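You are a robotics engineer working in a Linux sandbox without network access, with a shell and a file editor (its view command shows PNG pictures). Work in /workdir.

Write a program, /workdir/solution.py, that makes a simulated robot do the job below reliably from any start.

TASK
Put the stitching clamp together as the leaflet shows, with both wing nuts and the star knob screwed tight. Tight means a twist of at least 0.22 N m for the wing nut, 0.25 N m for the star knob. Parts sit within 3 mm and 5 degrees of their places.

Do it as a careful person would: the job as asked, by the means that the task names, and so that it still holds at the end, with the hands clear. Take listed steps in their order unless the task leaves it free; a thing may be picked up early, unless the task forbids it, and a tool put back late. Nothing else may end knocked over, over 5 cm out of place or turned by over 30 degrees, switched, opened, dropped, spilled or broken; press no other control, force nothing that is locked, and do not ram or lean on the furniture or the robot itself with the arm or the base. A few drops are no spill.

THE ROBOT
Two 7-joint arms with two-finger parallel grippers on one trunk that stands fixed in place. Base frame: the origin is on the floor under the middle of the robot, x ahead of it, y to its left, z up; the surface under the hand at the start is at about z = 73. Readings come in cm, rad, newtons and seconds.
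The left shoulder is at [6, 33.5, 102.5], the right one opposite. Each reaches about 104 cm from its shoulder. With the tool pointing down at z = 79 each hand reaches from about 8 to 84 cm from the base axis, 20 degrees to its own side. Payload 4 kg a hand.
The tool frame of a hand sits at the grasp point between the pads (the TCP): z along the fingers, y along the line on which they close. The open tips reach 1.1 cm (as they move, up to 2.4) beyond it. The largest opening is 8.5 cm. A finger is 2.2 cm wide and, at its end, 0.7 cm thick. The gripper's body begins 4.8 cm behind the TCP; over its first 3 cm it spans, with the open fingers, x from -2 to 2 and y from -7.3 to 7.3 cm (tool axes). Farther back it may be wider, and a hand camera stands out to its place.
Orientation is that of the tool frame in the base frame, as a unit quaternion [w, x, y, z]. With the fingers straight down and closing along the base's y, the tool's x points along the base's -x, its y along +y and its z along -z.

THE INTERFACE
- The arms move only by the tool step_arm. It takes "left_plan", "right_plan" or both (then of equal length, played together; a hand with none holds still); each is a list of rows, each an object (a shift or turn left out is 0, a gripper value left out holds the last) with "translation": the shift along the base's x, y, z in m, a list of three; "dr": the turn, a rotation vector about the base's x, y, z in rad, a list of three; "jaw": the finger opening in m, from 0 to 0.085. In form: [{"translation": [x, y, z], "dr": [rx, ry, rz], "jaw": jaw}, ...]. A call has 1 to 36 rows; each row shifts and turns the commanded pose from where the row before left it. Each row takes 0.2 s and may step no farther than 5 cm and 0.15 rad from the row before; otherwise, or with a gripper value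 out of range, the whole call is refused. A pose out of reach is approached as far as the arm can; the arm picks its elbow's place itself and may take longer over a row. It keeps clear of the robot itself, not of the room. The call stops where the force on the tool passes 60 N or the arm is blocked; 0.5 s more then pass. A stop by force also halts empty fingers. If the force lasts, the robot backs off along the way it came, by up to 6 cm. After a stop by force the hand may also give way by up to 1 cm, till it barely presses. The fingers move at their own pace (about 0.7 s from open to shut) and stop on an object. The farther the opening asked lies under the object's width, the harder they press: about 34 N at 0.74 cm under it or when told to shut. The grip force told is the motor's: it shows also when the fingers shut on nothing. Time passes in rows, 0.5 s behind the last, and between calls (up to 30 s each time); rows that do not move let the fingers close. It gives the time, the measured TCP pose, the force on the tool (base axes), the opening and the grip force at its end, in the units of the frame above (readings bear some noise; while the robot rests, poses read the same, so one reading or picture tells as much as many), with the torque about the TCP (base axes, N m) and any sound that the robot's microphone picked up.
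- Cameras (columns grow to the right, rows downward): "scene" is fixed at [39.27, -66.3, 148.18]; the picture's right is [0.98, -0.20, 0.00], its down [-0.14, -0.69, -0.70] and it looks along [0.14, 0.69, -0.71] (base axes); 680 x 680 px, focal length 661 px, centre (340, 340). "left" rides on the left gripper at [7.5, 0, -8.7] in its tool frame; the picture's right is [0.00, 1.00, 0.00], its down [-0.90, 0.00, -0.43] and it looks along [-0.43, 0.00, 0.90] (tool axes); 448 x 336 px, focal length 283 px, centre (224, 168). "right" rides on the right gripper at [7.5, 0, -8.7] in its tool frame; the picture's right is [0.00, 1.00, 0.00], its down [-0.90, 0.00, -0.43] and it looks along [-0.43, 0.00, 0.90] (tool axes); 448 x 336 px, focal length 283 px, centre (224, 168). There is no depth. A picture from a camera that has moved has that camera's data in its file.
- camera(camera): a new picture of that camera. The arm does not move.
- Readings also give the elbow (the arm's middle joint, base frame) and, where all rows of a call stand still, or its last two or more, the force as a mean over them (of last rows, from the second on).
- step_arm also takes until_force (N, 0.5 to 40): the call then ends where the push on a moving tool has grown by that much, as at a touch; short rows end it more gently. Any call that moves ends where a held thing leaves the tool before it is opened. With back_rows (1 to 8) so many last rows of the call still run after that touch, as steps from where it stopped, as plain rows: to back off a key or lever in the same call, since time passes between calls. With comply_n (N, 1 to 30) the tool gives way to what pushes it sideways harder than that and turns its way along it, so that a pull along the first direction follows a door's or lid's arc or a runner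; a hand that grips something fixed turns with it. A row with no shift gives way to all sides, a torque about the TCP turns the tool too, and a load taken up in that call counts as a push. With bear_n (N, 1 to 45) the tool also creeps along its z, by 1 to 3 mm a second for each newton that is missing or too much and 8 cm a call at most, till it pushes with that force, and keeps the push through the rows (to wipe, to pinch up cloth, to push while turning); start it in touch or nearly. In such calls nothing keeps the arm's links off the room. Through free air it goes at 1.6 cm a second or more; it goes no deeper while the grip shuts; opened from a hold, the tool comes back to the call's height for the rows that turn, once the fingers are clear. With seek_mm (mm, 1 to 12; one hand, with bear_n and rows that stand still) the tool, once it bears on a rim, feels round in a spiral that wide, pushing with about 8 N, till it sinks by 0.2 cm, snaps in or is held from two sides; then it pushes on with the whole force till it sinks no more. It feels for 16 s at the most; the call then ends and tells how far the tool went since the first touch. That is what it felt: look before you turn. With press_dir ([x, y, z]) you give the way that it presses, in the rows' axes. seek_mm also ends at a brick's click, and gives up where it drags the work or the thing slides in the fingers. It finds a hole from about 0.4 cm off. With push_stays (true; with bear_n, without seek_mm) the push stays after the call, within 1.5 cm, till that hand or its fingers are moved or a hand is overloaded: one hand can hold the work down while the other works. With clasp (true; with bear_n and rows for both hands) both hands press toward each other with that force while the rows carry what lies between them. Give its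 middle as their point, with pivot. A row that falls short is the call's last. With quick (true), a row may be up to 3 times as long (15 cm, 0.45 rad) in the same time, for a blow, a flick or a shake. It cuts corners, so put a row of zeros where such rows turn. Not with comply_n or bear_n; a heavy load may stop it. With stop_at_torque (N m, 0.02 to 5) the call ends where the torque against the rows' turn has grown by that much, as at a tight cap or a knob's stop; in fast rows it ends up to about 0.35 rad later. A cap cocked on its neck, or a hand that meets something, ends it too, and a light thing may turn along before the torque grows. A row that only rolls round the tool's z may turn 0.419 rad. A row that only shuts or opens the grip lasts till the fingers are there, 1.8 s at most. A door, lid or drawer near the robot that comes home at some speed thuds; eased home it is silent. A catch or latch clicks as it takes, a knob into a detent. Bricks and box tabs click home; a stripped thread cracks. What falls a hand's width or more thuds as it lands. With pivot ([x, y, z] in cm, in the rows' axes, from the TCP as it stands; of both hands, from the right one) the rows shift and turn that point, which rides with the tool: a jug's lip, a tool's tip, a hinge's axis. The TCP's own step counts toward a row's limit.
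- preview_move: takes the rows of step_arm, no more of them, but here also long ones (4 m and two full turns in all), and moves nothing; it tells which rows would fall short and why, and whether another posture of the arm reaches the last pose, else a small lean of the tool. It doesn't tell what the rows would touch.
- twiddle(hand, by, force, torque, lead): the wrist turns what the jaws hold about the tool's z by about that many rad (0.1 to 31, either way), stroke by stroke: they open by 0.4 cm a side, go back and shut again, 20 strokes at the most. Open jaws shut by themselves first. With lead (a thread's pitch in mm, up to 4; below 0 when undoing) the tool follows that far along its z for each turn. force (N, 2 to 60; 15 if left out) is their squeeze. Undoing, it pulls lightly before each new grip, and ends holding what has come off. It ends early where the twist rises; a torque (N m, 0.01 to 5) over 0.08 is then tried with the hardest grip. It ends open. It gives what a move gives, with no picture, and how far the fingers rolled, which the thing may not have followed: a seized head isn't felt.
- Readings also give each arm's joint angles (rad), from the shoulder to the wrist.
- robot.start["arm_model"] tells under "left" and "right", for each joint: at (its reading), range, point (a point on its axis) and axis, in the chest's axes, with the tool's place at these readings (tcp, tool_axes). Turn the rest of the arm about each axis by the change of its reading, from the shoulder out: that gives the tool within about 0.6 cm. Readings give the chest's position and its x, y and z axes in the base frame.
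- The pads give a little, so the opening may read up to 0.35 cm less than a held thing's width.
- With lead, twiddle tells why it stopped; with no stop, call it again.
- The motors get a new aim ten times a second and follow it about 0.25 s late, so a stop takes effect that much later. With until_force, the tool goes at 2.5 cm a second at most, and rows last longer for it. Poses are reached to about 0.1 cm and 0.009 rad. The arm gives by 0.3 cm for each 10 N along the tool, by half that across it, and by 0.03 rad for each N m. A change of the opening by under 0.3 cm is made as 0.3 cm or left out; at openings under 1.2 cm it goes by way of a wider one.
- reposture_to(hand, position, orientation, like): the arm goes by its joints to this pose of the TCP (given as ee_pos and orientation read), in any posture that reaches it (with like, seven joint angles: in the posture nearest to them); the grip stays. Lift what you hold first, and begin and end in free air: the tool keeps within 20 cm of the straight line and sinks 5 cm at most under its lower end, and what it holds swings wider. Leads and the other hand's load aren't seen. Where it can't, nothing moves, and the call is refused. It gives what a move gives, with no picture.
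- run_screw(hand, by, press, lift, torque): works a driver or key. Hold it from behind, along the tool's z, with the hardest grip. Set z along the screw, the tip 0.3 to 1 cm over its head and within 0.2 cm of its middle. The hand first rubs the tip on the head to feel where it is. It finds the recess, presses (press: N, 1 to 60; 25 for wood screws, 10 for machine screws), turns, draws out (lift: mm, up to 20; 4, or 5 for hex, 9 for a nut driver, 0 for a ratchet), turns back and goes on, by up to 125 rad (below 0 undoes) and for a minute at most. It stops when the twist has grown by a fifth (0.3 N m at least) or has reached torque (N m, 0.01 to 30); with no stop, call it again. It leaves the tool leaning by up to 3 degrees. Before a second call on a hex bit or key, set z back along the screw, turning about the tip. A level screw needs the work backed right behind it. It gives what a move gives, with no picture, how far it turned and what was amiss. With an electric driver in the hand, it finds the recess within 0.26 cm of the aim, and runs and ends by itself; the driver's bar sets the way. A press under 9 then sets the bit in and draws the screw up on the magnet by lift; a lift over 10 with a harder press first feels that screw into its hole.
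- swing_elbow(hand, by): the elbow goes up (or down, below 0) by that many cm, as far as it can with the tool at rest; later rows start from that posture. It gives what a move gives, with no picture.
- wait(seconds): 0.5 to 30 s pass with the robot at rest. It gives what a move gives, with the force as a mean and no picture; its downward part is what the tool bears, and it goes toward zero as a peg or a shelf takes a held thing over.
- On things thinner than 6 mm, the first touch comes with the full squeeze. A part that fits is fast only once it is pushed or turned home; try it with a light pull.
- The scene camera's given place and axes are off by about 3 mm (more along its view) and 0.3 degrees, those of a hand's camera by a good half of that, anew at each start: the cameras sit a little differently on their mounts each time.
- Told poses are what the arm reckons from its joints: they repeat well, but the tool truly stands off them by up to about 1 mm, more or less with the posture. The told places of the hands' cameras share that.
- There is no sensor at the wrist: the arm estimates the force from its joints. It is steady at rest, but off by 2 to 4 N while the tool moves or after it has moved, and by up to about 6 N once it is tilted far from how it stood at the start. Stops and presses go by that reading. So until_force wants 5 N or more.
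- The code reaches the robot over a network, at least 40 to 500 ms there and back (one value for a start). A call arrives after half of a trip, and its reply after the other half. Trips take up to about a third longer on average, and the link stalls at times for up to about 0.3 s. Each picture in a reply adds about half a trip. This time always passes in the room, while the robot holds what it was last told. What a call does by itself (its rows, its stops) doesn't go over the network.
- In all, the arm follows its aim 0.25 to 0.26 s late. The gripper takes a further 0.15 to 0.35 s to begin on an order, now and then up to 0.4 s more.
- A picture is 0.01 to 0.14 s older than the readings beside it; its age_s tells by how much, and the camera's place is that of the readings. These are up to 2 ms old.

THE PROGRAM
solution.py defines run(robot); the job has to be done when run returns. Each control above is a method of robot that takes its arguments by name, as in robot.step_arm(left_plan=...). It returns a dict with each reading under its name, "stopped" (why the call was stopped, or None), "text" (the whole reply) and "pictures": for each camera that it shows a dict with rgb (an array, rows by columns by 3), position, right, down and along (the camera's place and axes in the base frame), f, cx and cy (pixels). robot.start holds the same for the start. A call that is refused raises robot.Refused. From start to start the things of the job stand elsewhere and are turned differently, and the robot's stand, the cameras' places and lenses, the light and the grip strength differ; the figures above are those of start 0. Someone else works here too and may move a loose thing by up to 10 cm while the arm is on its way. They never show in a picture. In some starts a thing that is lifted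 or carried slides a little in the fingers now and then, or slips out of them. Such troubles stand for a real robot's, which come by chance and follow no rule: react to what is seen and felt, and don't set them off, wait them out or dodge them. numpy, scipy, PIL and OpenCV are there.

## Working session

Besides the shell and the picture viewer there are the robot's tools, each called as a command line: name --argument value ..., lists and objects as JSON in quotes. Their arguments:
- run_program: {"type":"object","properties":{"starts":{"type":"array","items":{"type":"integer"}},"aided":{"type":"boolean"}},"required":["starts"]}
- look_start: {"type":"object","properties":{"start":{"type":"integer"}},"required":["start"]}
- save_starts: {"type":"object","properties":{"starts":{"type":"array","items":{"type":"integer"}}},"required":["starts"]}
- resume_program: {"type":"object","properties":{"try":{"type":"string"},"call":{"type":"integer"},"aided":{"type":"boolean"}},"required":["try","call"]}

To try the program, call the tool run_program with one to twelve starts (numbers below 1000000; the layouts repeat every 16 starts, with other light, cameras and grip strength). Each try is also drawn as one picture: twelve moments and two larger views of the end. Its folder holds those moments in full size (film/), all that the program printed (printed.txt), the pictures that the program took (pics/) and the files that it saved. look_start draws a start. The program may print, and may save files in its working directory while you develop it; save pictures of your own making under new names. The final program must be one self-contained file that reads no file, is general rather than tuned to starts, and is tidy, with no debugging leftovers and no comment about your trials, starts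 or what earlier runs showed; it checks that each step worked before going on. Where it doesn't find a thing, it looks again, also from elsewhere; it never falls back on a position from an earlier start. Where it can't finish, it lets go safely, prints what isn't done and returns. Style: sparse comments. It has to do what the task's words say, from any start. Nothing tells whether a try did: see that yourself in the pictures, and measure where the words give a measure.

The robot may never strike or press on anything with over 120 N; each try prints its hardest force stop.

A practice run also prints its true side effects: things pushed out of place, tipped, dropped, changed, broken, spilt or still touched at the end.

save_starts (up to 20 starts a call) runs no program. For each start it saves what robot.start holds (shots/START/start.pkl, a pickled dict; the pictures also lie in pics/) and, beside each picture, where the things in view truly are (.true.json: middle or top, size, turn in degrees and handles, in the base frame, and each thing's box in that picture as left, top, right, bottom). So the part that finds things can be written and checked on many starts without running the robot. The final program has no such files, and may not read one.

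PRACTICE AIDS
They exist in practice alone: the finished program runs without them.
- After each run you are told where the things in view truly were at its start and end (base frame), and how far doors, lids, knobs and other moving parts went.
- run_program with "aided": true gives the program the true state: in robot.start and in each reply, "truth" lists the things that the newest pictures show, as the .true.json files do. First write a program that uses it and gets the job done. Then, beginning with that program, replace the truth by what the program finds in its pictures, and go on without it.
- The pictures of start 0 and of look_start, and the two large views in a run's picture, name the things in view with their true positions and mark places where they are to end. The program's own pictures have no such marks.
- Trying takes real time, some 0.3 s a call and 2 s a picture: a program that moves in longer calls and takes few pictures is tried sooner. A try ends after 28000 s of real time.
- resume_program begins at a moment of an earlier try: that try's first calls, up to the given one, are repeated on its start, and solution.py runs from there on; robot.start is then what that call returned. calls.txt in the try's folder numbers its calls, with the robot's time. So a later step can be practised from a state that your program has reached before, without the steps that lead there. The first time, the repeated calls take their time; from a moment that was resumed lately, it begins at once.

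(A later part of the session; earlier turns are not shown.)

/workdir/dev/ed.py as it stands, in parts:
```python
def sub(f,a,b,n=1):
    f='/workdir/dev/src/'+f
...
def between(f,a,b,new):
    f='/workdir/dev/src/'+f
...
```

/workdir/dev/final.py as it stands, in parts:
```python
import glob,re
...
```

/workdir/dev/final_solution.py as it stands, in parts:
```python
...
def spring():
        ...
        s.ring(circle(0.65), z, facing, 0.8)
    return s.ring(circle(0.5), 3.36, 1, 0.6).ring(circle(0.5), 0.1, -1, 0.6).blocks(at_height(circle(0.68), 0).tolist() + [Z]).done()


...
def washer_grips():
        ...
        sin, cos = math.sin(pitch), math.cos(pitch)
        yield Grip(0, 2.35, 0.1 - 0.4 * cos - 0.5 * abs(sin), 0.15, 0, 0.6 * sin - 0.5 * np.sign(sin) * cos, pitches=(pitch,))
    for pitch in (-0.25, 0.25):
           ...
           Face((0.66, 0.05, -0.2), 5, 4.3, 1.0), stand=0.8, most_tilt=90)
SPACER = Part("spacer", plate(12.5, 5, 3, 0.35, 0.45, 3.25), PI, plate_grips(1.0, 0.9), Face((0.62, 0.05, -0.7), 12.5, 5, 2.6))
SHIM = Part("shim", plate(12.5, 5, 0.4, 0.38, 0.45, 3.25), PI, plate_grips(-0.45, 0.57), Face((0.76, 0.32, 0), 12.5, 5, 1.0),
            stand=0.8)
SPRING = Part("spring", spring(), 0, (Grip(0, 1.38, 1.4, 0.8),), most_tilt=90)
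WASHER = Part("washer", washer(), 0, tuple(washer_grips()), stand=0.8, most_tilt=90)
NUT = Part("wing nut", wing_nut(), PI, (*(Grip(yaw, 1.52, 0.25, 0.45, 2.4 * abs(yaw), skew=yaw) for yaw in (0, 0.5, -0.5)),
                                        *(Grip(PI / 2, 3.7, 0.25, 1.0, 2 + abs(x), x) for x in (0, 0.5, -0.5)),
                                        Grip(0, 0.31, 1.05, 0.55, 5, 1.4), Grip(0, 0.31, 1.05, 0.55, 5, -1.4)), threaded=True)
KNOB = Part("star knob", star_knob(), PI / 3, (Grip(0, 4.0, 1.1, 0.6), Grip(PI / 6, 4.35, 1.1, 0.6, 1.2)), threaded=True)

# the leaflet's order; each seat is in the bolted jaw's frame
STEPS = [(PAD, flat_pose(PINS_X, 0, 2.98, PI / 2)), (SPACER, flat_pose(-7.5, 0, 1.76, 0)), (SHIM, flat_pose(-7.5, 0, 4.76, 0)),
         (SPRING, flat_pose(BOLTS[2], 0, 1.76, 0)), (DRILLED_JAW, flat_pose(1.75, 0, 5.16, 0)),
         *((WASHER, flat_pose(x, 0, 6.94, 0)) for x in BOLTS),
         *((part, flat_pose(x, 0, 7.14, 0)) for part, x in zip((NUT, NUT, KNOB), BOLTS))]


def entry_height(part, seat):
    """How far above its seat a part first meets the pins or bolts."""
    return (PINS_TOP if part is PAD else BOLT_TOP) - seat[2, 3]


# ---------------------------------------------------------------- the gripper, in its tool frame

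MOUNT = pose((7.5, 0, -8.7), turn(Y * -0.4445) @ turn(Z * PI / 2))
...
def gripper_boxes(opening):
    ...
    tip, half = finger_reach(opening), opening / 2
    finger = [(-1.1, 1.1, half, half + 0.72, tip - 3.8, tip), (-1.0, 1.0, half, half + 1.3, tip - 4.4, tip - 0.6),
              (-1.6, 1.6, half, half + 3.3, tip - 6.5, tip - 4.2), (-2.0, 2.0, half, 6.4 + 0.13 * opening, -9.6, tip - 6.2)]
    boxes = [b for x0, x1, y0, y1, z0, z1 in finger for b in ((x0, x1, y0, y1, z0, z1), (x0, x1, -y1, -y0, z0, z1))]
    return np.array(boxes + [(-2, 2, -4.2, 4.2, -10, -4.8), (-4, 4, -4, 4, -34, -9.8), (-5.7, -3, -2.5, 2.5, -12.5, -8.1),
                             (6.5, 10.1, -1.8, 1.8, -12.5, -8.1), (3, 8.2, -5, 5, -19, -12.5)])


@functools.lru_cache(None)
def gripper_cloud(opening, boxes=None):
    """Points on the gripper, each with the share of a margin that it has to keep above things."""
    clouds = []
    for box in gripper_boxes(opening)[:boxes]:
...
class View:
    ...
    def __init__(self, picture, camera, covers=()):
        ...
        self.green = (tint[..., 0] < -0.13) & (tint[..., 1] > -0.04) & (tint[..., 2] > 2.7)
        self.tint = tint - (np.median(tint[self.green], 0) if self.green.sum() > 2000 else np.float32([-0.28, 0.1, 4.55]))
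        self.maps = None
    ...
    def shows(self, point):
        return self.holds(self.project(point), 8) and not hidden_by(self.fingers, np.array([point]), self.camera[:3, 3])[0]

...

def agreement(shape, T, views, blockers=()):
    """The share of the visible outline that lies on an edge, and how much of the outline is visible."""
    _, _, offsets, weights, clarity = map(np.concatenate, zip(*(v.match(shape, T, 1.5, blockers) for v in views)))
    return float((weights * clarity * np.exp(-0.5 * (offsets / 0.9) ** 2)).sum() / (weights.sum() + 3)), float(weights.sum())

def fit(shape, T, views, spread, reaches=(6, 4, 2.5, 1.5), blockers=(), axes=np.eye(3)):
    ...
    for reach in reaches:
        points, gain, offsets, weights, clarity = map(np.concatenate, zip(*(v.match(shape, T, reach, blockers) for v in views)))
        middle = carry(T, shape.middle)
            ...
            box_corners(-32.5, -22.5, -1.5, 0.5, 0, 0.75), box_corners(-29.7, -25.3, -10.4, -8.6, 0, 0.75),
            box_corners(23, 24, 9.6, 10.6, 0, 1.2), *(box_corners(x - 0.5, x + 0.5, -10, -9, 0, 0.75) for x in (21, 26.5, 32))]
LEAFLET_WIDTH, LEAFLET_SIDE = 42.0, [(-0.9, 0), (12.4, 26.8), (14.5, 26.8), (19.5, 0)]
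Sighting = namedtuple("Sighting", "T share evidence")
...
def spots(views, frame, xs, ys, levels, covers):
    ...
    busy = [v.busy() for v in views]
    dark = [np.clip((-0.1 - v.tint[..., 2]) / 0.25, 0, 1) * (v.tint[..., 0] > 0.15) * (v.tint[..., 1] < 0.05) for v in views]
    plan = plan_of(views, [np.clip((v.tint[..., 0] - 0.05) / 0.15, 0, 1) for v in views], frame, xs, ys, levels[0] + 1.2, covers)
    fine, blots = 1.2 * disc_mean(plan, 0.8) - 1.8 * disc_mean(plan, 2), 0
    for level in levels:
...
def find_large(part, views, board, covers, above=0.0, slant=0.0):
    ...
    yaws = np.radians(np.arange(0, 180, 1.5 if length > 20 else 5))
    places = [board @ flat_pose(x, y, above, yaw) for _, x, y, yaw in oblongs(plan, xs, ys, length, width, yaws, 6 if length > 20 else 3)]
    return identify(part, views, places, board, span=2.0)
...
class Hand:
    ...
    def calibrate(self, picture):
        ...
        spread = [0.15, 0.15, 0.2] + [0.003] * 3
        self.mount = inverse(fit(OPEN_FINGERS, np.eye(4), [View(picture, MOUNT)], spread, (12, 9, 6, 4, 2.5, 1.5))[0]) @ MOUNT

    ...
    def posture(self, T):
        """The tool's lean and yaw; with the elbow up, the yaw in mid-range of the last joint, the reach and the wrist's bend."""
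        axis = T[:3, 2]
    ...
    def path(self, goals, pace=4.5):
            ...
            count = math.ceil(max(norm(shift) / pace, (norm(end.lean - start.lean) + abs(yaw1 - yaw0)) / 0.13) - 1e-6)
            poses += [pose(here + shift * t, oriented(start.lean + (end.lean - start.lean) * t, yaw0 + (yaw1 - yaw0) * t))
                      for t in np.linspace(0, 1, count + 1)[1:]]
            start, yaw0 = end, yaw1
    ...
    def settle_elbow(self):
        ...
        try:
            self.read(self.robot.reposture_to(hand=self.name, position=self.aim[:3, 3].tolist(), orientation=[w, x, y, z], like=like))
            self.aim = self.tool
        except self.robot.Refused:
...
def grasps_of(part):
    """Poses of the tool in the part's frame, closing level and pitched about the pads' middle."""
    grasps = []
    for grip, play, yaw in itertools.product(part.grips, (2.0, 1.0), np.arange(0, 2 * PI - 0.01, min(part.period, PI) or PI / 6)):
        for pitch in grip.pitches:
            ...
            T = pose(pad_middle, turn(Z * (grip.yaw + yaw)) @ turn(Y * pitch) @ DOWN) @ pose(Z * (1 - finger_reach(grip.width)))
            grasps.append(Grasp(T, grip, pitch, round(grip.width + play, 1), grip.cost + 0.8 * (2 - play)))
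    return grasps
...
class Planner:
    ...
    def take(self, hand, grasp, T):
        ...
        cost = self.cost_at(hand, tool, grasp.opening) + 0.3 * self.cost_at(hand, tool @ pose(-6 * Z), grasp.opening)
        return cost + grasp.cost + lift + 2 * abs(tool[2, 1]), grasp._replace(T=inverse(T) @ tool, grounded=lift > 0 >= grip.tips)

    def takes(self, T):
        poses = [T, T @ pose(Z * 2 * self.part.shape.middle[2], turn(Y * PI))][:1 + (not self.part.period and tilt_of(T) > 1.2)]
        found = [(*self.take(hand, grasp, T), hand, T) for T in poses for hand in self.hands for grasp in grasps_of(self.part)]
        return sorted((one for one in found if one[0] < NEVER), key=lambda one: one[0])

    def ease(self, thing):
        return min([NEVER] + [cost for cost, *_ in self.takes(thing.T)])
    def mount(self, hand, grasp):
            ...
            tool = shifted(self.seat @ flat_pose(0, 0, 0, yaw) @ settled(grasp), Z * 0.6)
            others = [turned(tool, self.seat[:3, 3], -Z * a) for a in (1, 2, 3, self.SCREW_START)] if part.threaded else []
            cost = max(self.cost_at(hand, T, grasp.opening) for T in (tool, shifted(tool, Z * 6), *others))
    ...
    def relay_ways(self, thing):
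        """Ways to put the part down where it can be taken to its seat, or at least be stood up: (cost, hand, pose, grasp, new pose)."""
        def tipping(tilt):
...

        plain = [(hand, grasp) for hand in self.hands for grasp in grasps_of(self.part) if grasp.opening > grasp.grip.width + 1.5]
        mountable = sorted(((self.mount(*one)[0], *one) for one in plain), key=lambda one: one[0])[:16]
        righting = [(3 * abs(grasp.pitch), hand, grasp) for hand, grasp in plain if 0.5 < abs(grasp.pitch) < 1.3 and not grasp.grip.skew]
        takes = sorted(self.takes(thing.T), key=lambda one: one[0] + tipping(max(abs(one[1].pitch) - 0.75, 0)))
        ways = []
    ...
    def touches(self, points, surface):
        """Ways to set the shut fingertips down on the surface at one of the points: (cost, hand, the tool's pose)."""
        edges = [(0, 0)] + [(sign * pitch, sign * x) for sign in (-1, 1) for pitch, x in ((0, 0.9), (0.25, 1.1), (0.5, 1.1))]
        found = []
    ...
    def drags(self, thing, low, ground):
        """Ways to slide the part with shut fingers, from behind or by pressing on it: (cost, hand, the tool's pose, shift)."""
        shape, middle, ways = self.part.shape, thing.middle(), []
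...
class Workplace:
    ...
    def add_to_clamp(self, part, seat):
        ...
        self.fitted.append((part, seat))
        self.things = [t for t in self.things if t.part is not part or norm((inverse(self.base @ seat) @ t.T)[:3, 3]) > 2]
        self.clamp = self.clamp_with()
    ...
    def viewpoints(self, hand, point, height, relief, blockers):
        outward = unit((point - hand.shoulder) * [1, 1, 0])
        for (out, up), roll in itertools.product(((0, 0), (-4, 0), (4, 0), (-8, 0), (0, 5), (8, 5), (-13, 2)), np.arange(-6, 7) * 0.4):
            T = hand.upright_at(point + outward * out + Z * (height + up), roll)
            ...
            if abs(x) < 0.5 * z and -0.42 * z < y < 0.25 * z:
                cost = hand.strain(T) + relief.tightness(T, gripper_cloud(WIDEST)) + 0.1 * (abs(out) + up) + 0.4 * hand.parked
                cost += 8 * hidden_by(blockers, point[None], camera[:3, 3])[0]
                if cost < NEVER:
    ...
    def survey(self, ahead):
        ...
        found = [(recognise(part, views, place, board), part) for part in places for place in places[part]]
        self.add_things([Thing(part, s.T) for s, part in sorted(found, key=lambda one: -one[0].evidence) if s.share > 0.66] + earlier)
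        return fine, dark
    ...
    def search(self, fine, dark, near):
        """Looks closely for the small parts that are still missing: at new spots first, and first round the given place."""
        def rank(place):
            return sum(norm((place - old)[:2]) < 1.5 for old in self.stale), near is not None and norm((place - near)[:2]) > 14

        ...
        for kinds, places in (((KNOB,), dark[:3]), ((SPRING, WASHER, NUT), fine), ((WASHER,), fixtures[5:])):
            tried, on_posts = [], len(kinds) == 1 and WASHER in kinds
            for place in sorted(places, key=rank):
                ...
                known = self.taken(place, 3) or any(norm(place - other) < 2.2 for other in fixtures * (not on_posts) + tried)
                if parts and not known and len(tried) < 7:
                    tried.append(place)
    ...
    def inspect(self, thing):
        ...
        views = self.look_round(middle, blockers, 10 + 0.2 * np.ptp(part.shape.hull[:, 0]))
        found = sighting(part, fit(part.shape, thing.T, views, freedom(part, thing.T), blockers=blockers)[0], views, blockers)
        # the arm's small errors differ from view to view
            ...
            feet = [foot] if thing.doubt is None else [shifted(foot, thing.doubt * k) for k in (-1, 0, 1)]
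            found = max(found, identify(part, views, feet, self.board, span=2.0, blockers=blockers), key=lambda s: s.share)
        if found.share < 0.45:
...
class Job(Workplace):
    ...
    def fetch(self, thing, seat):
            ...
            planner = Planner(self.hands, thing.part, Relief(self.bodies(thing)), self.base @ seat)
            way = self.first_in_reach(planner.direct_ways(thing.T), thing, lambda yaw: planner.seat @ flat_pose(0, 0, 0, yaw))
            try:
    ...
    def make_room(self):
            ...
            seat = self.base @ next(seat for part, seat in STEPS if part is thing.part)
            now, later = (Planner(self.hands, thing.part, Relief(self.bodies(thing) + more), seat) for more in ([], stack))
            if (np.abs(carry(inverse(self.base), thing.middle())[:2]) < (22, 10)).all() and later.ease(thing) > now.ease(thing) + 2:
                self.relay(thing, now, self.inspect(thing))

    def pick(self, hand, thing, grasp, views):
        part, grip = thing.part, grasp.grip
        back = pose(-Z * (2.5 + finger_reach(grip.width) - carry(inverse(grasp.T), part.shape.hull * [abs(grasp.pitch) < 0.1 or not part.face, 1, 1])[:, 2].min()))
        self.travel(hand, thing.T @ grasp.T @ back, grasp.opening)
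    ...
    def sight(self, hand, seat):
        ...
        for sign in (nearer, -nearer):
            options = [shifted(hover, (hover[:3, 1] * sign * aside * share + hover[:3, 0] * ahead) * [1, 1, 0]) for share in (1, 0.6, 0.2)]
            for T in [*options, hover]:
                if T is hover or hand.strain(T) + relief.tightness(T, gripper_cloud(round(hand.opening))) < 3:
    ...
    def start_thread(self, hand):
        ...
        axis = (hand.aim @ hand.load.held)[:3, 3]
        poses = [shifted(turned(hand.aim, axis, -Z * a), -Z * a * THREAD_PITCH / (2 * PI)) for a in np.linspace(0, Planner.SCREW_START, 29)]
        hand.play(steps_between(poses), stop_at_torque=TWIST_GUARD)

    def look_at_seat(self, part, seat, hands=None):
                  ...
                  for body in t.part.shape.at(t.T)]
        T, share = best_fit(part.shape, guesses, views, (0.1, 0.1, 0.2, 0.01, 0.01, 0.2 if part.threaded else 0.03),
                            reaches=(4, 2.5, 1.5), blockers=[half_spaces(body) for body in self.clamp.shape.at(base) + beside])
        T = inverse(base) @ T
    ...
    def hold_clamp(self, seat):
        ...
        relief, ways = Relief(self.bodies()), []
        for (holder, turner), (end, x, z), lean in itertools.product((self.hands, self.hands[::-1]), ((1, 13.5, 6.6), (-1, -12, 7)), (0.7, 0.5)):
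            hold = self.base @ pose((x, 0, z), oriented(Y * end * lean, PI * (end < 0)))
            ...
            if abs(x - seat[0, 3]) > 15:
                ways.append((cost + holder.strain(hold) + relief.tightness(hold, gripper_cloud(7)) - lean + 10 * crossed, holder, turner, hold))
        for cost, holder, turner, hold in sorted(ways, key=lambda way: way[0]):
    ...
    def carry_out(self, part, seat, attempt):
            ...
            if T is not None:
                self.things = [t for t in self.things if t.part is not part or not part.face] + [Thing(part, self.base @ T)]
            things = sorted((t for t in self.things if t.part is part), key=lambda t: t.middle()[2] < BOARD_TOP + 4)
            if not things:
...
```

```bash
cd /workdir/dev; cp -r src src_027; cp final_solution.py /tmp/before.py; cat > e_.py <<'E'
from ed import *
c,d,e,f,g,h,i='c_parts.py','d_vision.py','e_find.py','f_hand.py','g_plan.py','h_room.py','i_job.py'
sub(c,"""    return s.ring(circle(0.5), 3.36, 1, 0.6).ring(circle(0.5), 0.1, -1, 0.6).blocks(at_height(circle(0.68), 0).tolist() + [Z]).done()""",
"""    s.ring(circle(0.5), 3.36, 1, 0.6).ring(circle(0.5), 0.1, -1, 0.6)
    return s.blocks(at_height(circle(0.68), 0).tolist() + [Z]).done()""")
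sub(c,"""        yield Grip(0, 2.35, 0.1 - 0.4 * cos - 0.5 * abs(sin), 0.15, 0, 0.6 * sin - 0.5 * np.sign(sin) * cos, pitches=(pitch,))""",
"""        tips, along = 0.1 - 0.4 * cos - 0.5 * abs(sin), 0.6 * sin - 0.5 * np.sign(sin) * cos
        yield Grip(0, 2.35, tips, 0.15, 0, along, pitches=(pitch,))""")
between(c,'SPACER = Part(','def entry_height','''SPACER = Part("spacer", plate(12.5, 5, 3, 0.35, 0.45, 3.25), PI, plate_grips(1.0, 0.9),
              Face((0.62, 0.05, -0.7), 12.5, 5, 2.6))
SHIM = Part("shim", plate(12.5, 5, 0.4, 0.38, 0.45, 3.25), PI, plate_grips(-0.45, 0.57),
            Face((0.76, 0.32, 0), 12.5, 5, 1.0), stand=0.8)
SPRING = Part("spring", spring(), 0, (Grip(0, 1.38, 1.4, 0.8),), most_tilt=90)
WASHER = Part("washer", washer(), 0, tuple(washer_grips()), stand=0.8, most_tilt=90)
NUT = Part("wing nut", wing_nut(), PI,
           (*(Grip(yaw, 1.52, 0.25, 0.45, 2.4 * abs(yaw), skew=yaw) for yaw in (0, 0.5, -0.5)),
            *(Grip(PI / 2, 3.7, 0.25, 1.0, 2 + abs(x), x) for x in (0, 0.5, -0.5)),
            *(Grip(0, 0.31, 1.05, 0.55, 5, x) for x in (1.4, -1.4))), threaded=True)
KNOB = Part("star knob", star_knob(), PI / 3,
            (Grip(0, 4.0, 1.1, 0.6), Grip(PI / 6, 4.35, 1.1, 0.6, 1.2)), threaded=True)

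# the leaflet's order; each seat is in the bolted jaw's frame
STEPS = [(PAD, flat_pose(PINS_X, 0, 2.98, PI / 2)),
         (SPACER, flat_pose(-7.5, 0, 1.76, 0)),
         (SHIM, flat_pose(-7.5, 0, 4.76, 0)),
         (SPRING, flat_pose(BOLTS[2], 0, 1.76, 0)),
         (DRILLED_JAW, flat_pose(1.75, 0, 5.16, 0)),
         *((WASHER, flat_pose(x, 0, 6.94, 0)) for x in BOLTS),
         *((part, flat_pose(x, 0, 7.14, 0)) for part, x in zip((NUT, NUT, KNOB), BOLTS))]


''')
between(c,"    finger = [(-1.1","@functools.lru_cache(None)\ndef gripper_cloud",'''    finger = [(-1.1, 1.1, half, half + 0.72, tip - 3.8, tip),
              (-1.0, 1.0, half, half + 1.3, tip - 4.4, tip - 0.6),
              (-1.6, 1.6, half, half + 3.3, tip - 6.5, tip - 4.2),
              (-2.0, 2.0, half, 6.4 + 0.13 * opening, -9.6, tip - 6.2)]
    boxes = [b for x0, x1, y0, y1, z0, z1 in finger for b in ((x0, x1, y0, y1, z0, z1), (x0, x1, -y1, -y0, z0, z1))]
    body = [(-2, 2, -4.2, 4.2, -10, -4.8), (-4, 4, -4, 4, -34, -9.8)]
    cameras = [(-5.7, -3, -2.5, 2.5, -12.5, -8.1), (6.5, 10.1, -1.8, 1.8, -12.5, -8.1), (3, 8.2, -5, 5, -19, -12.5)]
    return np.array(boxes + body + cameras)


''')
sub(d,"""        self.tint = tint - (np.median(tint[self.green], 0) if self.green.sum() > 2000 else np.float32([-0.28, 0.1, 4.55]))""",
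"""        board = np.median(tint[self.green], 0) if self.green.sum() > 2000 else np.float32([-0.28, 0.1, 4.55])
        self.tint = tint - board""")
sub(d,"""        return self.holds(self.project(point), 8) and not hidden_by(self.fingers, np.array([point]), self.camera[:3, 3])[0]""",
"""        hidden = hidden_by(self.fingers, np.array([point]), self.camera[:3, 3])[0]
        return self.holds(self.project(point), 8) and not hidden""")
sub(d,"""def agreement(""","""def matches(shape, T, views, reach, blockers):
    return map(np.concatenate, zip(*(view.match(shape, T, reach, blockers) for view in views)))


def agreement(""")
sub(d,"""map(np.concatenate, zip(*(v.match(shape, T, 1.5, blockers) for v in views)))
    return float((weights * clarity * np.exp(-0.5 * (offsets / 0.9) ** 2)).sum() / (weights.sum() + 3)), float(weights.sum())""",
"""matches(shape, T, views, 1.5, blockers)
    on_edges = weights * clarity * np.exp(-0.5 * (offsets / 0.9) ** 2)
    return float(on_edges.sum() / (weights.sum() + 3)), float(weights.sum())""")
sub(d,"map(np.concatenate, zip(*(v.match(shape, T, reach, blockers) for v in views)))","matches(shape, T, views, reach, blockers)")
sub(e,"""0, 1.2), *(box_corners(x""","""0, 1.2),
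            *(box_corners(x""")
between(e,"    dark = [np.clip((-0.1","    fine, blots =",'''    tints = [np.moveaxis(v.tint, 2, 0) for v in views]
    dark = [np.clip((-0.1 - light) / 0.25, 0, 1) * (red > 0.15) * (yellow < 0.05) for red, yellow, light in tints]
    not_green = [np.clip((red - 0.05) / 0.15, 0, 1) for red, _, _ in tints]
    plan = plan_of(views, not_green, frame, xs, ys, levels[0] + 1.2, covers)
''')
sub(e,"""    places = [board @ flat_pose(x, y, above, yaw) for _, x, y, yaw in oblongs(plan, xs, ys, length, width, yaws, 6 if length > 20 else 3)]""",
"""    found = oblongs(plan, xs, ys, length, width, yaws, 6 if length > 20 else 3)
    places = [board @ flat_pose(x, y, above, yaw) for _, x, y, yaw in found]""")
sub(f,"""        self.mount = inverse(fit(OPEN_FINGERS, np.eye(4), [View(picture, MOUNT)], spread, (12, 9, 6, 4, 2.5, 1.5))[0]) @ MOUNT""",
"""        fingers, _ = fit(OPEN_FINGERS, np.eye(4), [View(picture, MOUNT)], spread, (12, 9, 6, 4, 2.5, 1.5))
        self.mount = inverse(fingers) @ MOUNT""")
sub(f,"""The tool's lean and yaw; with the elbow up, the yaw in mid-range of the last joint, the reach and the wrist's bend.""",
"""The tool's lean and yaw; with the elbow up, the yaw at the last joint's mid-range, the reach and the bend.""")
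sub(f,"""            poses += [pose(here + shift * t, oriented(start.lean + (end.lean - start.lean) * t, yaw0 + (yaw1 - yaw0) * t))
                      for t in np.linspace(0, 1, count + 1)[1:]]""",
"""            for t in np.linspace(0, 1, count + 1)[1:]:
                lean = start.lean + (end.lean - start.lean) * t
                poses.append(pose(here + shift * t, oriented(lean, yaw0 + (yaw1 - yaw0) * t)))""")
sub(f,"""position=self.aim[:3, 3].tolist(), orientation=[w, x, y, z], like=like))""","""position=self.aim[:3, 3].tolist(),
                                              orientation=[w, x, y, z], like=like))""")
between(g,"    grasps = []\n    for grip, play, yaw","            grasps.append(Grasp",'''    grasps, yaws = [], np.arange(0, 2 * PI - 0.01, min(part.period, PI) or PI / 6)
    for grip, play, yaw in itertools.product(part.grips, (2.0, 1.0), yaws):
        for pitch in grip.pitches:
            height = grip.tips + abs(math.cos(pitch)) + abs(math.sin(pitch))
            pads = turn(Z * yaw * (not part.period)) @ (grip.along, 0, height)
            R = turn(Z * (grip.yaw + yaw)) @ turn(Y * pitch) @ DOWN
            T = pose(pads, R) @ pose(Z * (1 - finger_reach(grip.width)))
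''')
sub(g,"""        return cost + grasp.cost + lift + 2 * abs(tool[2, 1]), grasp._replace(T=inverse(T) @ tool, grounded=lift > 0 >= grip.tips)""",
"""        raised = grasp._replace(T=inverse(T) @ tool, grounded=lift > 0 >= grip.tips)
        return cost + grasp.cost + lift + 2 * abs(tool[2, 1]), raised""")
between(g,"        poses = [T, T @ pose(Z * 2","        return sorted((one for one in found if one[0] < NEVER), key=lambda one: one[0])\n\n    def ease",'''        poses = [T]
        if not self.part.period and tilt_of(T) > 1.2:
            poses.append(T @ pose(Z * 2 * self.part.shape.middle[2], turn(Y * PI)))
        found = [(*self.take(hand, grasp, T), hand, T)
                 for T, hand, grasp in itertools.product(poses, self.hands, grasps_of(self.part))]
''')
sub(g,"""            others = [turned(tool, self.seat[:3, 3], -Z * a) for a in (1, 2, 3, self.SCREW_START)] if part.threaded else []""",
"""            others = [turned(tool, self.seat[:3, 3], -Z * a) for a in (1, 2, 3, self.SCREW_START) if part.threaded]""")
sub(g,"""Ways to put the part down where it can be taken to its seat, or at least be stood up: (cost, hand, pose, grasp, new pose).""",
"""Ways to put the part down where it can be taken on or stood up: (cost, hand, pose, grasp, new pose).""")
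sub(g,"""        plain = [(hand, grasp) for hand in self.hands for grasp in grasps_of(self.part) if grasp.opening > grasp.grip.width + 1.5]""",
"""        plain = [(hand, grasp) for hand in self.hands for grasp in grasps_of(self.part)
                 if grasp.opening > grasp.grip.width + 1.5]""")
sub(g,"""for hand, grasp in plain if 0.5 < abs""","""for hand, grasp in plain
                    if 0.5 < abs""")
sub(g,"""        edges = [(0, 0)] + [(sign * pitch, sign * x) for sign in (-1, 1) for pitch, x in ((0, 0.9), (0.25, 1.1), (0.5, 1.1))]""",
"""        edges = [(0, 0), (0, -0.9), (-0.25, -1.1), (-0.5, -1.1), (0, 0.9), (0.25, 1.1), (0.5, 1.1)]""")
sub(g,"""Ways to slide the part with shut fingers, from behind or by pressing on it: (cost, hand, the tool's pose, shift).""",
"""Ways to slide the part with shut fingers, from behind or from above: (cost, hand, the tool's pose, shift).""")
sub(h,"""        self.things = [t for t in self.things if t.part is not part or norm((inverse(self.base @ seat) @ t.T)[:3, 3]) > 2]""",
"""        place = carry(self.base, seat[:3, 3])
        self.things = [t for t in self.things if t.part is not part or norm(t.T[:3, 3] - place) > 2]""")
sub(h,"""        for (out, up), roll in itertools.product(((0, 0), (-4, 0), (4, 0), (-8, 0), (0, 5), (8, 5), (-13, 2)), np.arange(-6, 7) * 0.4):""",
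"""        offsets = (0, 0), (-4, 0), (4, 0), (-8, 0), (0, 5), (8, 5), (-13, 2)
        for (out, up), roll in itertools.product(offsets, np.arange(-6, 7) * 0.4):""")
sub(h,"""gripper_cloud(WIDEST)) + 0.1 * (abs(out) + up) + 0.4 * hand.parked
                cost += 8 * hidden_by""","""gripper_cloud(WIDEST)) + 0.1 * (abs(out) + up)
                cost += 0.4 * hand.parked + 8 * hidden_by""")
sub(h,"""        self.add_things([Thing(part, s.T) for s, part in sorted(found, key=lambda one: -one[0].evidence) if s.share > 0.66] + earlier)""",
"""        found.sort(key=lambda one: -one[0].evidence)
        self.add_things([Thing(part, s.T) for s, part in found if s.share > 0.66] + earlier)""")
sub(h,"""Looks closely for the small parts that are still missing: at new spots first, and first round the given place.""",
"""Looks closely for the small parts still missing: at new spots first, and first round the given place.""")
sub(h,"""            return sum(norm((place - old)[:2]) < 1.5 for old in self.stale), near is not None and norm((place - near)[:2]) > 14""",
"""            times_seen = sum(norm((place - old)[:2]) < 1.5 for old in self.stale)
            return times_seen, near is not None and norm((place - near)[:2]) > 14""")
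between(h,"            tried, on_posts = [], len(kinds)","                if parts and not known",'''            tried, skipped = [], [] if kinds == (WASHER,) else fixtures
            for place in sorted(places, key=rank):
                parts = [part for part in kinds if part in self.missing()]
                known = self.taken(place, 3) or any(norm(place - other) < 2.2 for other in skipped + tried)
''')
sub(h,"""        found = sighting(part, fit(part.shape, thing.T, views, freedom(part, thing.T), blockers=blockers)[0], views, blockers)""",
"""        T, _ = fit(part.shape, thing.T, views, freedom(part, thing.T), blockers=blockers)
        found = sighting(part, T, views, blockers)""")
sub(h,"""            found = max(found, identify(part, views, feet, self.board, span=2.0, blockers=blockers), key=lambda s: s.share)""",
"""            afresh = identify(part, views, feet, self.board, span=2.0, blockers=blockers)
            found = max(found, afresh, key=lambda s: s.share)""")
sub(i,"""            way = self.first_in_reach(planner.direct_ways(thing.T), thing, lambda yaw: planner.seat @ flat_pose(0, 0, 0, yaw))""",
"""            ways = planner.direct_ways(thing.T)
            way = self.first_in_reach(ways, thing, lambda yaw: planner.seat @ flat_pose(0, 0, 0, yaw))""")
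between(i,"            now, later = (Planner(","                self.relay(thing, now",'''            bodies = self.bodies(thing)
            now, later = (Planner(self.hands, thing.part, Relief(bodies + more), seat) for more in ([], stack))
            near = (np.abs(carry(inverse(self.base), thing.middle())[:2]) < (22, 10)).all()
            if near and later.ease(thing) > now.ease(thing) + 2:
''')
sub(i,"""        back = pose(-Z * (2.5 + finger_reach(grip.width) - carry(inverse(grasp.T), part.shape.hull * [abs(grasp.pitch) < 0.1 or not part.face, 1, 1])[:, 2].min()))""",
"""        between = part.shape.hull * [abs(grasp.pitch) < 0.1 or not part.face, 1, 1]
        back = pose(-Z * (2.5 + finger_reach(grip.width) - carry(inverse(grasp.T), between)[:, 2].min()))""")
sub(i,"""            options = [shifted(hover, (hover[:3, 1] * sign * aside * share + hover[:3, 0] * ahead) * [1, 1, 0]) for share in (1, 0.6, 0.2)]
            for T in [*options, hover]:""","""            shifts = [hover[:3, 1] * sign * aside * share + hover[:3, 0] * ahead for share in (1, 0.6, 0.2)]
            for T in [*(shifted(hover, by * [1, 1, 0]) for by in shifts), hover]:""")
sub(i,"""/ (2 * PI)) for a in np.linspace(0, Planner""","""/ (2 * PI))
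                 for a in np.linspace(0, Planner""")
sub(i,"""        T, share = best_fit(part.shape, guesses, views, (0.1, 0.1, 0.2, 0.01, 0.01, 0.2 if part.threaded else 0.03),
                            reaches=(4, 2.5, 1.5), blockers=[half_spaces(body) for body in self.clamp.shape.at(base) + beside])""",
"""        blockers = [half_spaces(body) for body in self.clamp.shape.at(base) + beside]
        spread = (0.1, 0.1, 0.2, 0.01, 0.01, 0.2 if part.threaded else 0.03)
        T, share = best_fit(part.shape, guesses, views, spread, reaches=(4, 2.5, 1.5), blockers=blockers)""")
sub(i,"""        for (holder, turner), (end, x, z), lean in itertools.product((self.hands, self.hands[::-1]), ((1, 13.5, 6.6), (-1, -12, 7)), (0.7, 0.5)):""",
"""        roles, ends = (self.hands, self.hands[::-1]), ((1, 13.5, 6.6), (-1, -12, 7))
        for (holder, turner), (end, x, z), lean in itertools.product(roles, ends, (0.7, 0.5)):""")
sub(i,"""                ways.append((cost + holder.strain(hold) + relief.tightness(hold, gripper_cloud(7)) - lean + 10 * crossed, holder, turner, hold))""",
"""                cost += holder.strain(hold) + relief.tightness(hold, gripper_cloud(7)) - lean + 10 * crossed
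                ways.append((cost, holder, turner, hold))""")
sub(i,"""                self.things = [t for t in self.things if t.part is not part or not part.face] + [Thing(part, self.base @ T)]""",
"""                self.things = [t for t in self.things if t.part is not part or not part.face]
                self.things.append(Thing(part, self.base @ T))""")
E
python3 e_.py; python3 final.py; awk 'length>120 {print FNR": "$0}' final_solution.py; python3 - <<'E'
import ast,builtins,re
src=open('/workdir/dev/final_solution.py').read(); t=ast.parse(src)
defs=[n.name for n in ast.walk(t) if isinstance(n,(ast.FunctionDef,ast.ClassDef))]
print('unused defs',[d for d in defs if len(re.findall(r'\b'+d+r'\b',src))<2])
for fn in ast.walk(t):
    if isinstance(fn,ast.FunctionDef):
        st={n.id for n in ast.walk(fn) if isinstance(n,ast.Name) and isinstance(n.ctx,ast.Store)}|{a.arg for a in fn.args.args}
        ld={n.id for n in ast.walk(fn) if isinstance(n,ast.Name) and isinstance(n.ctx,ast.Load)}
        if st-ld-{'_','self'}: print(fn.name,'unused',st-ld-{'_','self'})
allst={n.id for n in ast.walk(t) if isinstance(n,ast.Name) and isinstance(n.ctx,ast.Store)}|{n.arg for n in ast.walk(t) if isinstance(n,ast.arg)}|set(defs)|set(dir(builtins))
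print('undefined',{n.id for n in ast.walk(t) if isinstance(n,ast.Name)}-allst)
print('unused globals',[n.id for s in t.body if isinstance(s,ast.Assign) for tg in s.targets for n in ast.walk(tg) if isinstance(n,ast.Name) and len(re.findall(r'\b'+n.id+r'\b',src))<2])
at={n.attr for n in ast.walk(t) if isinstance(n,ast.Attribute) and isinstance(n.ctx,ast.Store)}-{n.attr for n in ast.walk(t) if isinstance(n,ast.Attribute) and isinstance(n.ctx,ast.Load)}
print('unused attrs',at)
E
```

```text
unused defs ['run', 'rays']
undefined {'dataclass', 'replace', 'np', 'math', 'functools', 'trouble', 'cv2', 'itertools', 'Rotation', 'ConvexHull', 'namedtuple', 'contextlib'}
unused globals []
unused attrs set()
```

```bash
cd /workdir/dev; export OMP_NUM_THREADS=1 OPENBLAS_NUM_THREADS=1; cat > e_.py <<'E'
from ed import *
between('d_vision.py',"    def rays(","    def holds(","")
E
python3 e_.py; python3 final.py; python3 off21.py 16 21 28 > /tmp/a1.txt & python3 off13.py 17 22 25 > /tmp/a2.txt; wait; cat /tmp/a1.txt /tmp/a2.txt; cp final_solution.py ../solution.py; sed -n '/^class Job/,$p' ../solution.py | head -150
```

```text
16 0.05  [('spring', [0.7])] 22 17s
21 0.08  [('spring', [0.4]), ('wing nut', [0.3, 0.2])] 19 15s
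28 0.18  [('star knob', [0.2])] 24 16s
== layout 1 base [51.90 4.80 74.50 y-91.0 t0.0] missing []
  wing nut     [47.20 1.90 74.50 y88.0 t0.0] RELAY 7.4 left pitch 0.25 yaw1.6 al0 op5.7 -> [41.00 22.75 74.50 y60.0 t0.0] 2.8s
  wing nut     [41.00 22.75 74.50 y60.0 t0.0] direct 1.3 left pitch 0.0 yaw0.0 al0 op3.5 n=20 0.6s
  star knob    [53.81 -32.49 73.61 y38.1 t46.2] RELAY 3.4 right pitch 0.5 yaw0.0 al0 op6.0 -> [41.00 22.75 74.50 y180.0 t0.0] 2.9s
  star knob    [41.00 22.75 74.50 y180.0 t0.0] direct 1.3 left pitch 0.0 yaw0.0 al0 op6.0 n=40 0.7s
== layout 6 base [46.50 10.30 74.50 y-90.0 t0.0] missing []
  spacer       [59.11 39.41 73.80 y87.3 t19.4] RELAY 3.7 left pitch 0.0 yaw0.0 al0 op7.0 -> [51.25 33.75 74.50 y120.0 t0.0] 2.2s
  spacer       [51.25 33.75 74.50 y120.0 t0.0] direct 1.3 left pitch 0.0 yaw0.0 al0 op7.0 n=76 0.3s
  wing nut     [25.53 4.48 74.19 y115.6 t119.6] RELAY 31.5 right pitch -2.25 yaw1.6 al0 op5.7 -> [40.10 -20.24 75.44 y60.0 t100.3] 5.2s
  wing nut     [40.10 -20.24 75.44 y60.0 t100.3] RELAY 8.6 right pitch 1.0 yaw1.6 al0 op5.7 -> [35.25 28.00 74.50 y0.0 t0.0] 3.1s
  wing nut     [35.25 28.00 74.50 y0.0 t0.0] direct 0.9 left pitch 0.0 yaw0.0 al0 op3.5 n=20 0.6s
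  wing nut     [39.30 -26.30 73.00 y-4.0 t0.0] RELAY 7.7 right pitch 0.25 yaw1.6 al0 op5.7 -> [39.25 -19.75 74.50 y-60.0 t0.0] 2.1s
  wing nut     [39.25 -19.75 74.50 y-60.0 t0.0] direct 1.6 left pitch 0.0 yaw0.0 al0 op3.5 n=20 0.7s
== layout 9 base [44.30 -8.60 74.50 y85.0 t0.0] missing []
  wing nut     [44.90 -29.50 74.50 y176.0 t0.0] direct 3.8 right pitch 0.0 yaw-0.5 al0 op3.5 n=5 0.4s
class Job(Workplace):
    def first_in_reach(self, ways, thing, end_of):
        for _, hand, start, grasp, end in (ways[2 * (thing.misses // 2):] or ways)[:8]:
            self.use(hand)
            tools = (start @ grasp.T, end_of(end) @ settled(grasp))
            if hand.reaches(*(T for tool in tools for T in (shifted(tool, Z * 7), tool, shifted(tool, Z * 7)))):
                return hand, start, grasp, end
        return None

    def fetch(self, thing, seat):
        """Takes a part so that it can go on its seat, if need be after putting it down elsewhere."""
        for _ in range(9):
            views = self.inspect(thing)
            planner = Planner(self.hands, thing.part, Relief(self.bodies(thing)), self.base @ seat)
            ways = planner.direct_ways(thing.T)
            way = self.first_in_reach(ways, thing, lambda yaw: planner.seat @ flat_pose(0, 0, 0, yaw))
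            try:
                if way:
                    hand, thing.T, grasp, yaw = way
                    self.pick(hand, thing, grasp, views)
                    return hand, seat @ flat_pose(0, 0, 0, yaw)
                self.relay(thing, planner, views)
            except Missed:
                thing.misses += 1
        raise Trouble(f"the {thing.part.name} can't be taken")

    def relay(self, thing, planner, views):
        way = self.first_in_reach(planner.relay_ways(thing), thing, lambda T: T)
        if not way:
            return self.drag(thing, planner)
        hand, thing.T, grasp, place = way
        self.pick(hand, thing, grasp, views)
        self.put_down(hand, place)
        thing.T = flat_pose(*place[:3, 3], yaw_of(place)) if tilt_of(place) < 0.52 else place
        thing.relays += 1
        self.things.append(thing)

    def drag(self, thing, planner):
        """Slides a part out from where the fingers can't get round it."""
        top = carry(thing.T, thing.part.shape.hull)[:, 2].max()
        low = Relief(body for body in self.bodies(thing) if body[:, 2].min() < top)
        for _, hand, T, shift in planner.drags(thing, low, BOARD.at(self.board))[:40:5]:
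            self.use(hand)
            if hand.reaches(shifted(T, 7 * Z), T, shifted(T, shift)):
                self.travel(hand, raised_to(shifted(T, Z), top + 3.5), 0)
                hand.move(shifted(T, -0.5 * Z), pace=0.4, until_force=5)
                hand.shift(shift, pace=1, bear_n=7, press_dir=[0, 0, -1])
                hand.shift(10 * Z)
                hand.aim, thing.T, thing.doubt = hand.tool, shifted(thing.T, shift / 2), shift / 3
                return
        raise Trouble(f"the {thing.part.name} can't be taken")

    def make_room(self):
        """Moves small parts away that would be much harder to take beside the finished stack."""
        stack = [body for part, seat in STEPS if part.face for body in part.shape.at(self.base @ seat)]
        for thing in [t for t in self.things if not t.part.face]:
            seat = self.base @ next(seat for part, seat in STEPS if part is thing.part)
            bodies = self.bodies(thing)
            now, later = (Planner(self.hands, thing.part, Relief(bodies + more), seat) for more in ([], stack))
            near = (np.abs(carry(inverse(self.base), thing.middle())[:2]) < (22, 10)).all()
            if near and later.ease(thing) > now.ease(thing) + 2:
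                self.relay(thing, now, self.inspect(thing))

    def pick(self, hand, thing, grasp, views):
        part, grip = thing.part, grasp.grip
        between = part.shape.hull * [abs(grasp.pitch) < 0.1 or not part.face, 1, 1]
        back = pose(-Z * (2.5 + finger_reach(grip.width) - carry(inverse(grasp.T), between)[:, 2].min()))
        self.travel(hand, thing.T @ grasp.T @ back, grasp.opening)
        last, blockers = hand.look(), self.blockers(thing.middle(), thing)
        spread = np.multiply(freedom(part, thing.T), (1, 1, 1, 1, 1, part.period > 0 or tilt_of(thing.T) > 0.1))
        thing.T, _ = fit(part.shape, thing.T, [v for v in views if v.hand is hand] + [last], spread, blockers=blockers)
        share, length = agreement(part.shape, thing.T, [last], blockers)
        if share < 0.3 and length > 12:
            raise Trouble(f"the {part.name} has been moved")
        goal = thing.T @ grasp.T
        hand.go(goal @ back @ pose(2 * Z))
        if not hand.move(goal, pace=1, until_force=10) and norm(hand.tool[:3, 3] - goal[:3, 3]) > 0.35:
            raise Trouble(f"the fingers met something beside the {part.name}")
        if grasp.grounded:
            hand.grip(grip.width + 0.65)
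            hand.shift(-0.6 * Z, pace=0.07, until_force=5)
        # squeezed hard while it rests, a washer's thin rim goes under the fingertips
        gently = grasp.grounded and part is WASHER
        hand.grip((grip.width - 0.27) * gently)
        held = inverse(hand.tool) @ thing.T @ flat_pose(0, 0, 0, grip.skew)
        if gently:
            hand.shift(0.6 * Z, pace=0.3)
            hand.grip(0)
        if not -0.25 - grip.slack < hand.opening - grip.width < 0.25:
            self.let_go(hand)
            raise Missed(f"the fingers didn't close on the {part.name}")
        hand.load = Load(part, shifted(held, -Y * held[1, 3]), hand.opening)
        self.things.remove(thing)
        hand.go(shifted(hand.aim, Z), pace=0.5)

    def let_go(self, hand, rise=6.0):
        hand.load = None
        hand.grip(hand.opening + 1.2)
        hand.shift(Z * rise)

    def put_down(self, hand, place):
        part, held, _ = hand.load
        goal = place @ inverse(held)
        self.travel(hand, shifted(goal, Z * 1.5))
        hand.move(shifted(goal, Z * -0.5), pace=0.25, until_force=5)
        if hand.tool[2, 3] > goal[2, 3] + 1:
            raise Trouble(f"the {part.name} can't be put down there")
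        hand.shift(Z * 0.1)
        self.let_go(hand)

    def in_hand(self, hand, view):
        """Where the part sits between the fingers, which it may have slid in."""
        part, held, _ = hand.load
        how = {"axes": view.tool[:3, :3], "reaches": (3, 2, 1.5)}
        T, share = fit(part.shape, view.tool @ held, [view], (0.05, 0.02, 0.01, 0.005, 0.005, 0.03), **how)
        # with a small part, a shift along the line of sight hardly shows
        xs, loose, margin = ((-0.6, -0.3, 0, 0.3, 0.6), 0.2, 0.1) if part.face else ((0,), 0.05, 0.18)
        pivot = Z * (finger_reach(hand.opening) - 1) if part.face else carry(held, part.shape.middle)
        pitch = 0.12 if part.face else 0.25 * (part is WASHER)
        guesses = [view.tool @ shifted(turned(held, pivot, Y * by), (x, 0, z))
                   for x, z, by in itertools.product(xs, (0, 0.3, 0.6), {-pitch, 0, pitch})]
        slid, better = best_fit(part.shape, guesses, [view], (loose, 0.02, 0.15, 0.005, pitch / 3, 0.03), **how)
        return inverse(view.tool) @ (slid if better > share + margin else T)

    def sight(self, hand, seat):
        """Looks past the held part at the clamp from two sides; gives the tool's pose with the part on its seat."""
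        part, held, _ = hand.load
        goal, relief, views, seen = self.base @ seat @ inverse(held), Relief(self.bodies()), [], []
        hover = shifted(goal, Z * (max(entry_height(part, seat), 2) + 1.5 - part.shape.hull[:, 2].min()))
        aside, ahead = (7, 1) if part.face and part is not PAD else (4, -2.5)
        nearer = math.copysign(1, (hand.aim - hover)[:3, 3] @ hover[:3, 1])
        for sign in (nearer, -nearer):
            shifts = [hover[:3, 1] * sign * aside * share + hover[:3, 0] * ahead for share in (1, 0.6, 0.2)]
            for T in [*(shifted(hover, by * [1, 1, 0]) for by in shifts), hover]:
                if T is hover or hand.strain(T) + relief.tightness(T, gripper_cloud(round(hand.opening))) < 3:
                    self.travel(hand, T)
                    views.append(hand.look())
                    seen.append(self.in_hand(hand, views[-1]))
                    break
        gone = (seen[0] - seen[1])[:3, 3]
        held = shifted(seen[1], gone / 2) if norm(gone) < 0.1 else seen[1]
        hand.load = hand.load._replace(held=held)
        for view in views:
            view.fingers = view.fingers + [half_spaces(body) for body in part.shape.at(view.tool @ held)]
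        self.refit_base(views)
        return self.base @ seat @ inverse(held)

    def feel_in(self, hand, entry, enough):
        """Lowers the part onto the pins or bolts, rubbing it round in widening circles till it sinks."""
        hand.shift(Z * (entry - 0.55 - hand.tool[2, 3]), pace=0.12, until_force=5)
```

```bash
cd /workdir; ls; wc solution.py; diff solution.py dev/final_solution.py && echo same; python3 -m py_compile solution.py && echo ok
```

```text
dev
mont.py
pics
runs
sheet.py
shots
solution.py
start0
v
 1814 11780 92866 solution.py
same
ok
```

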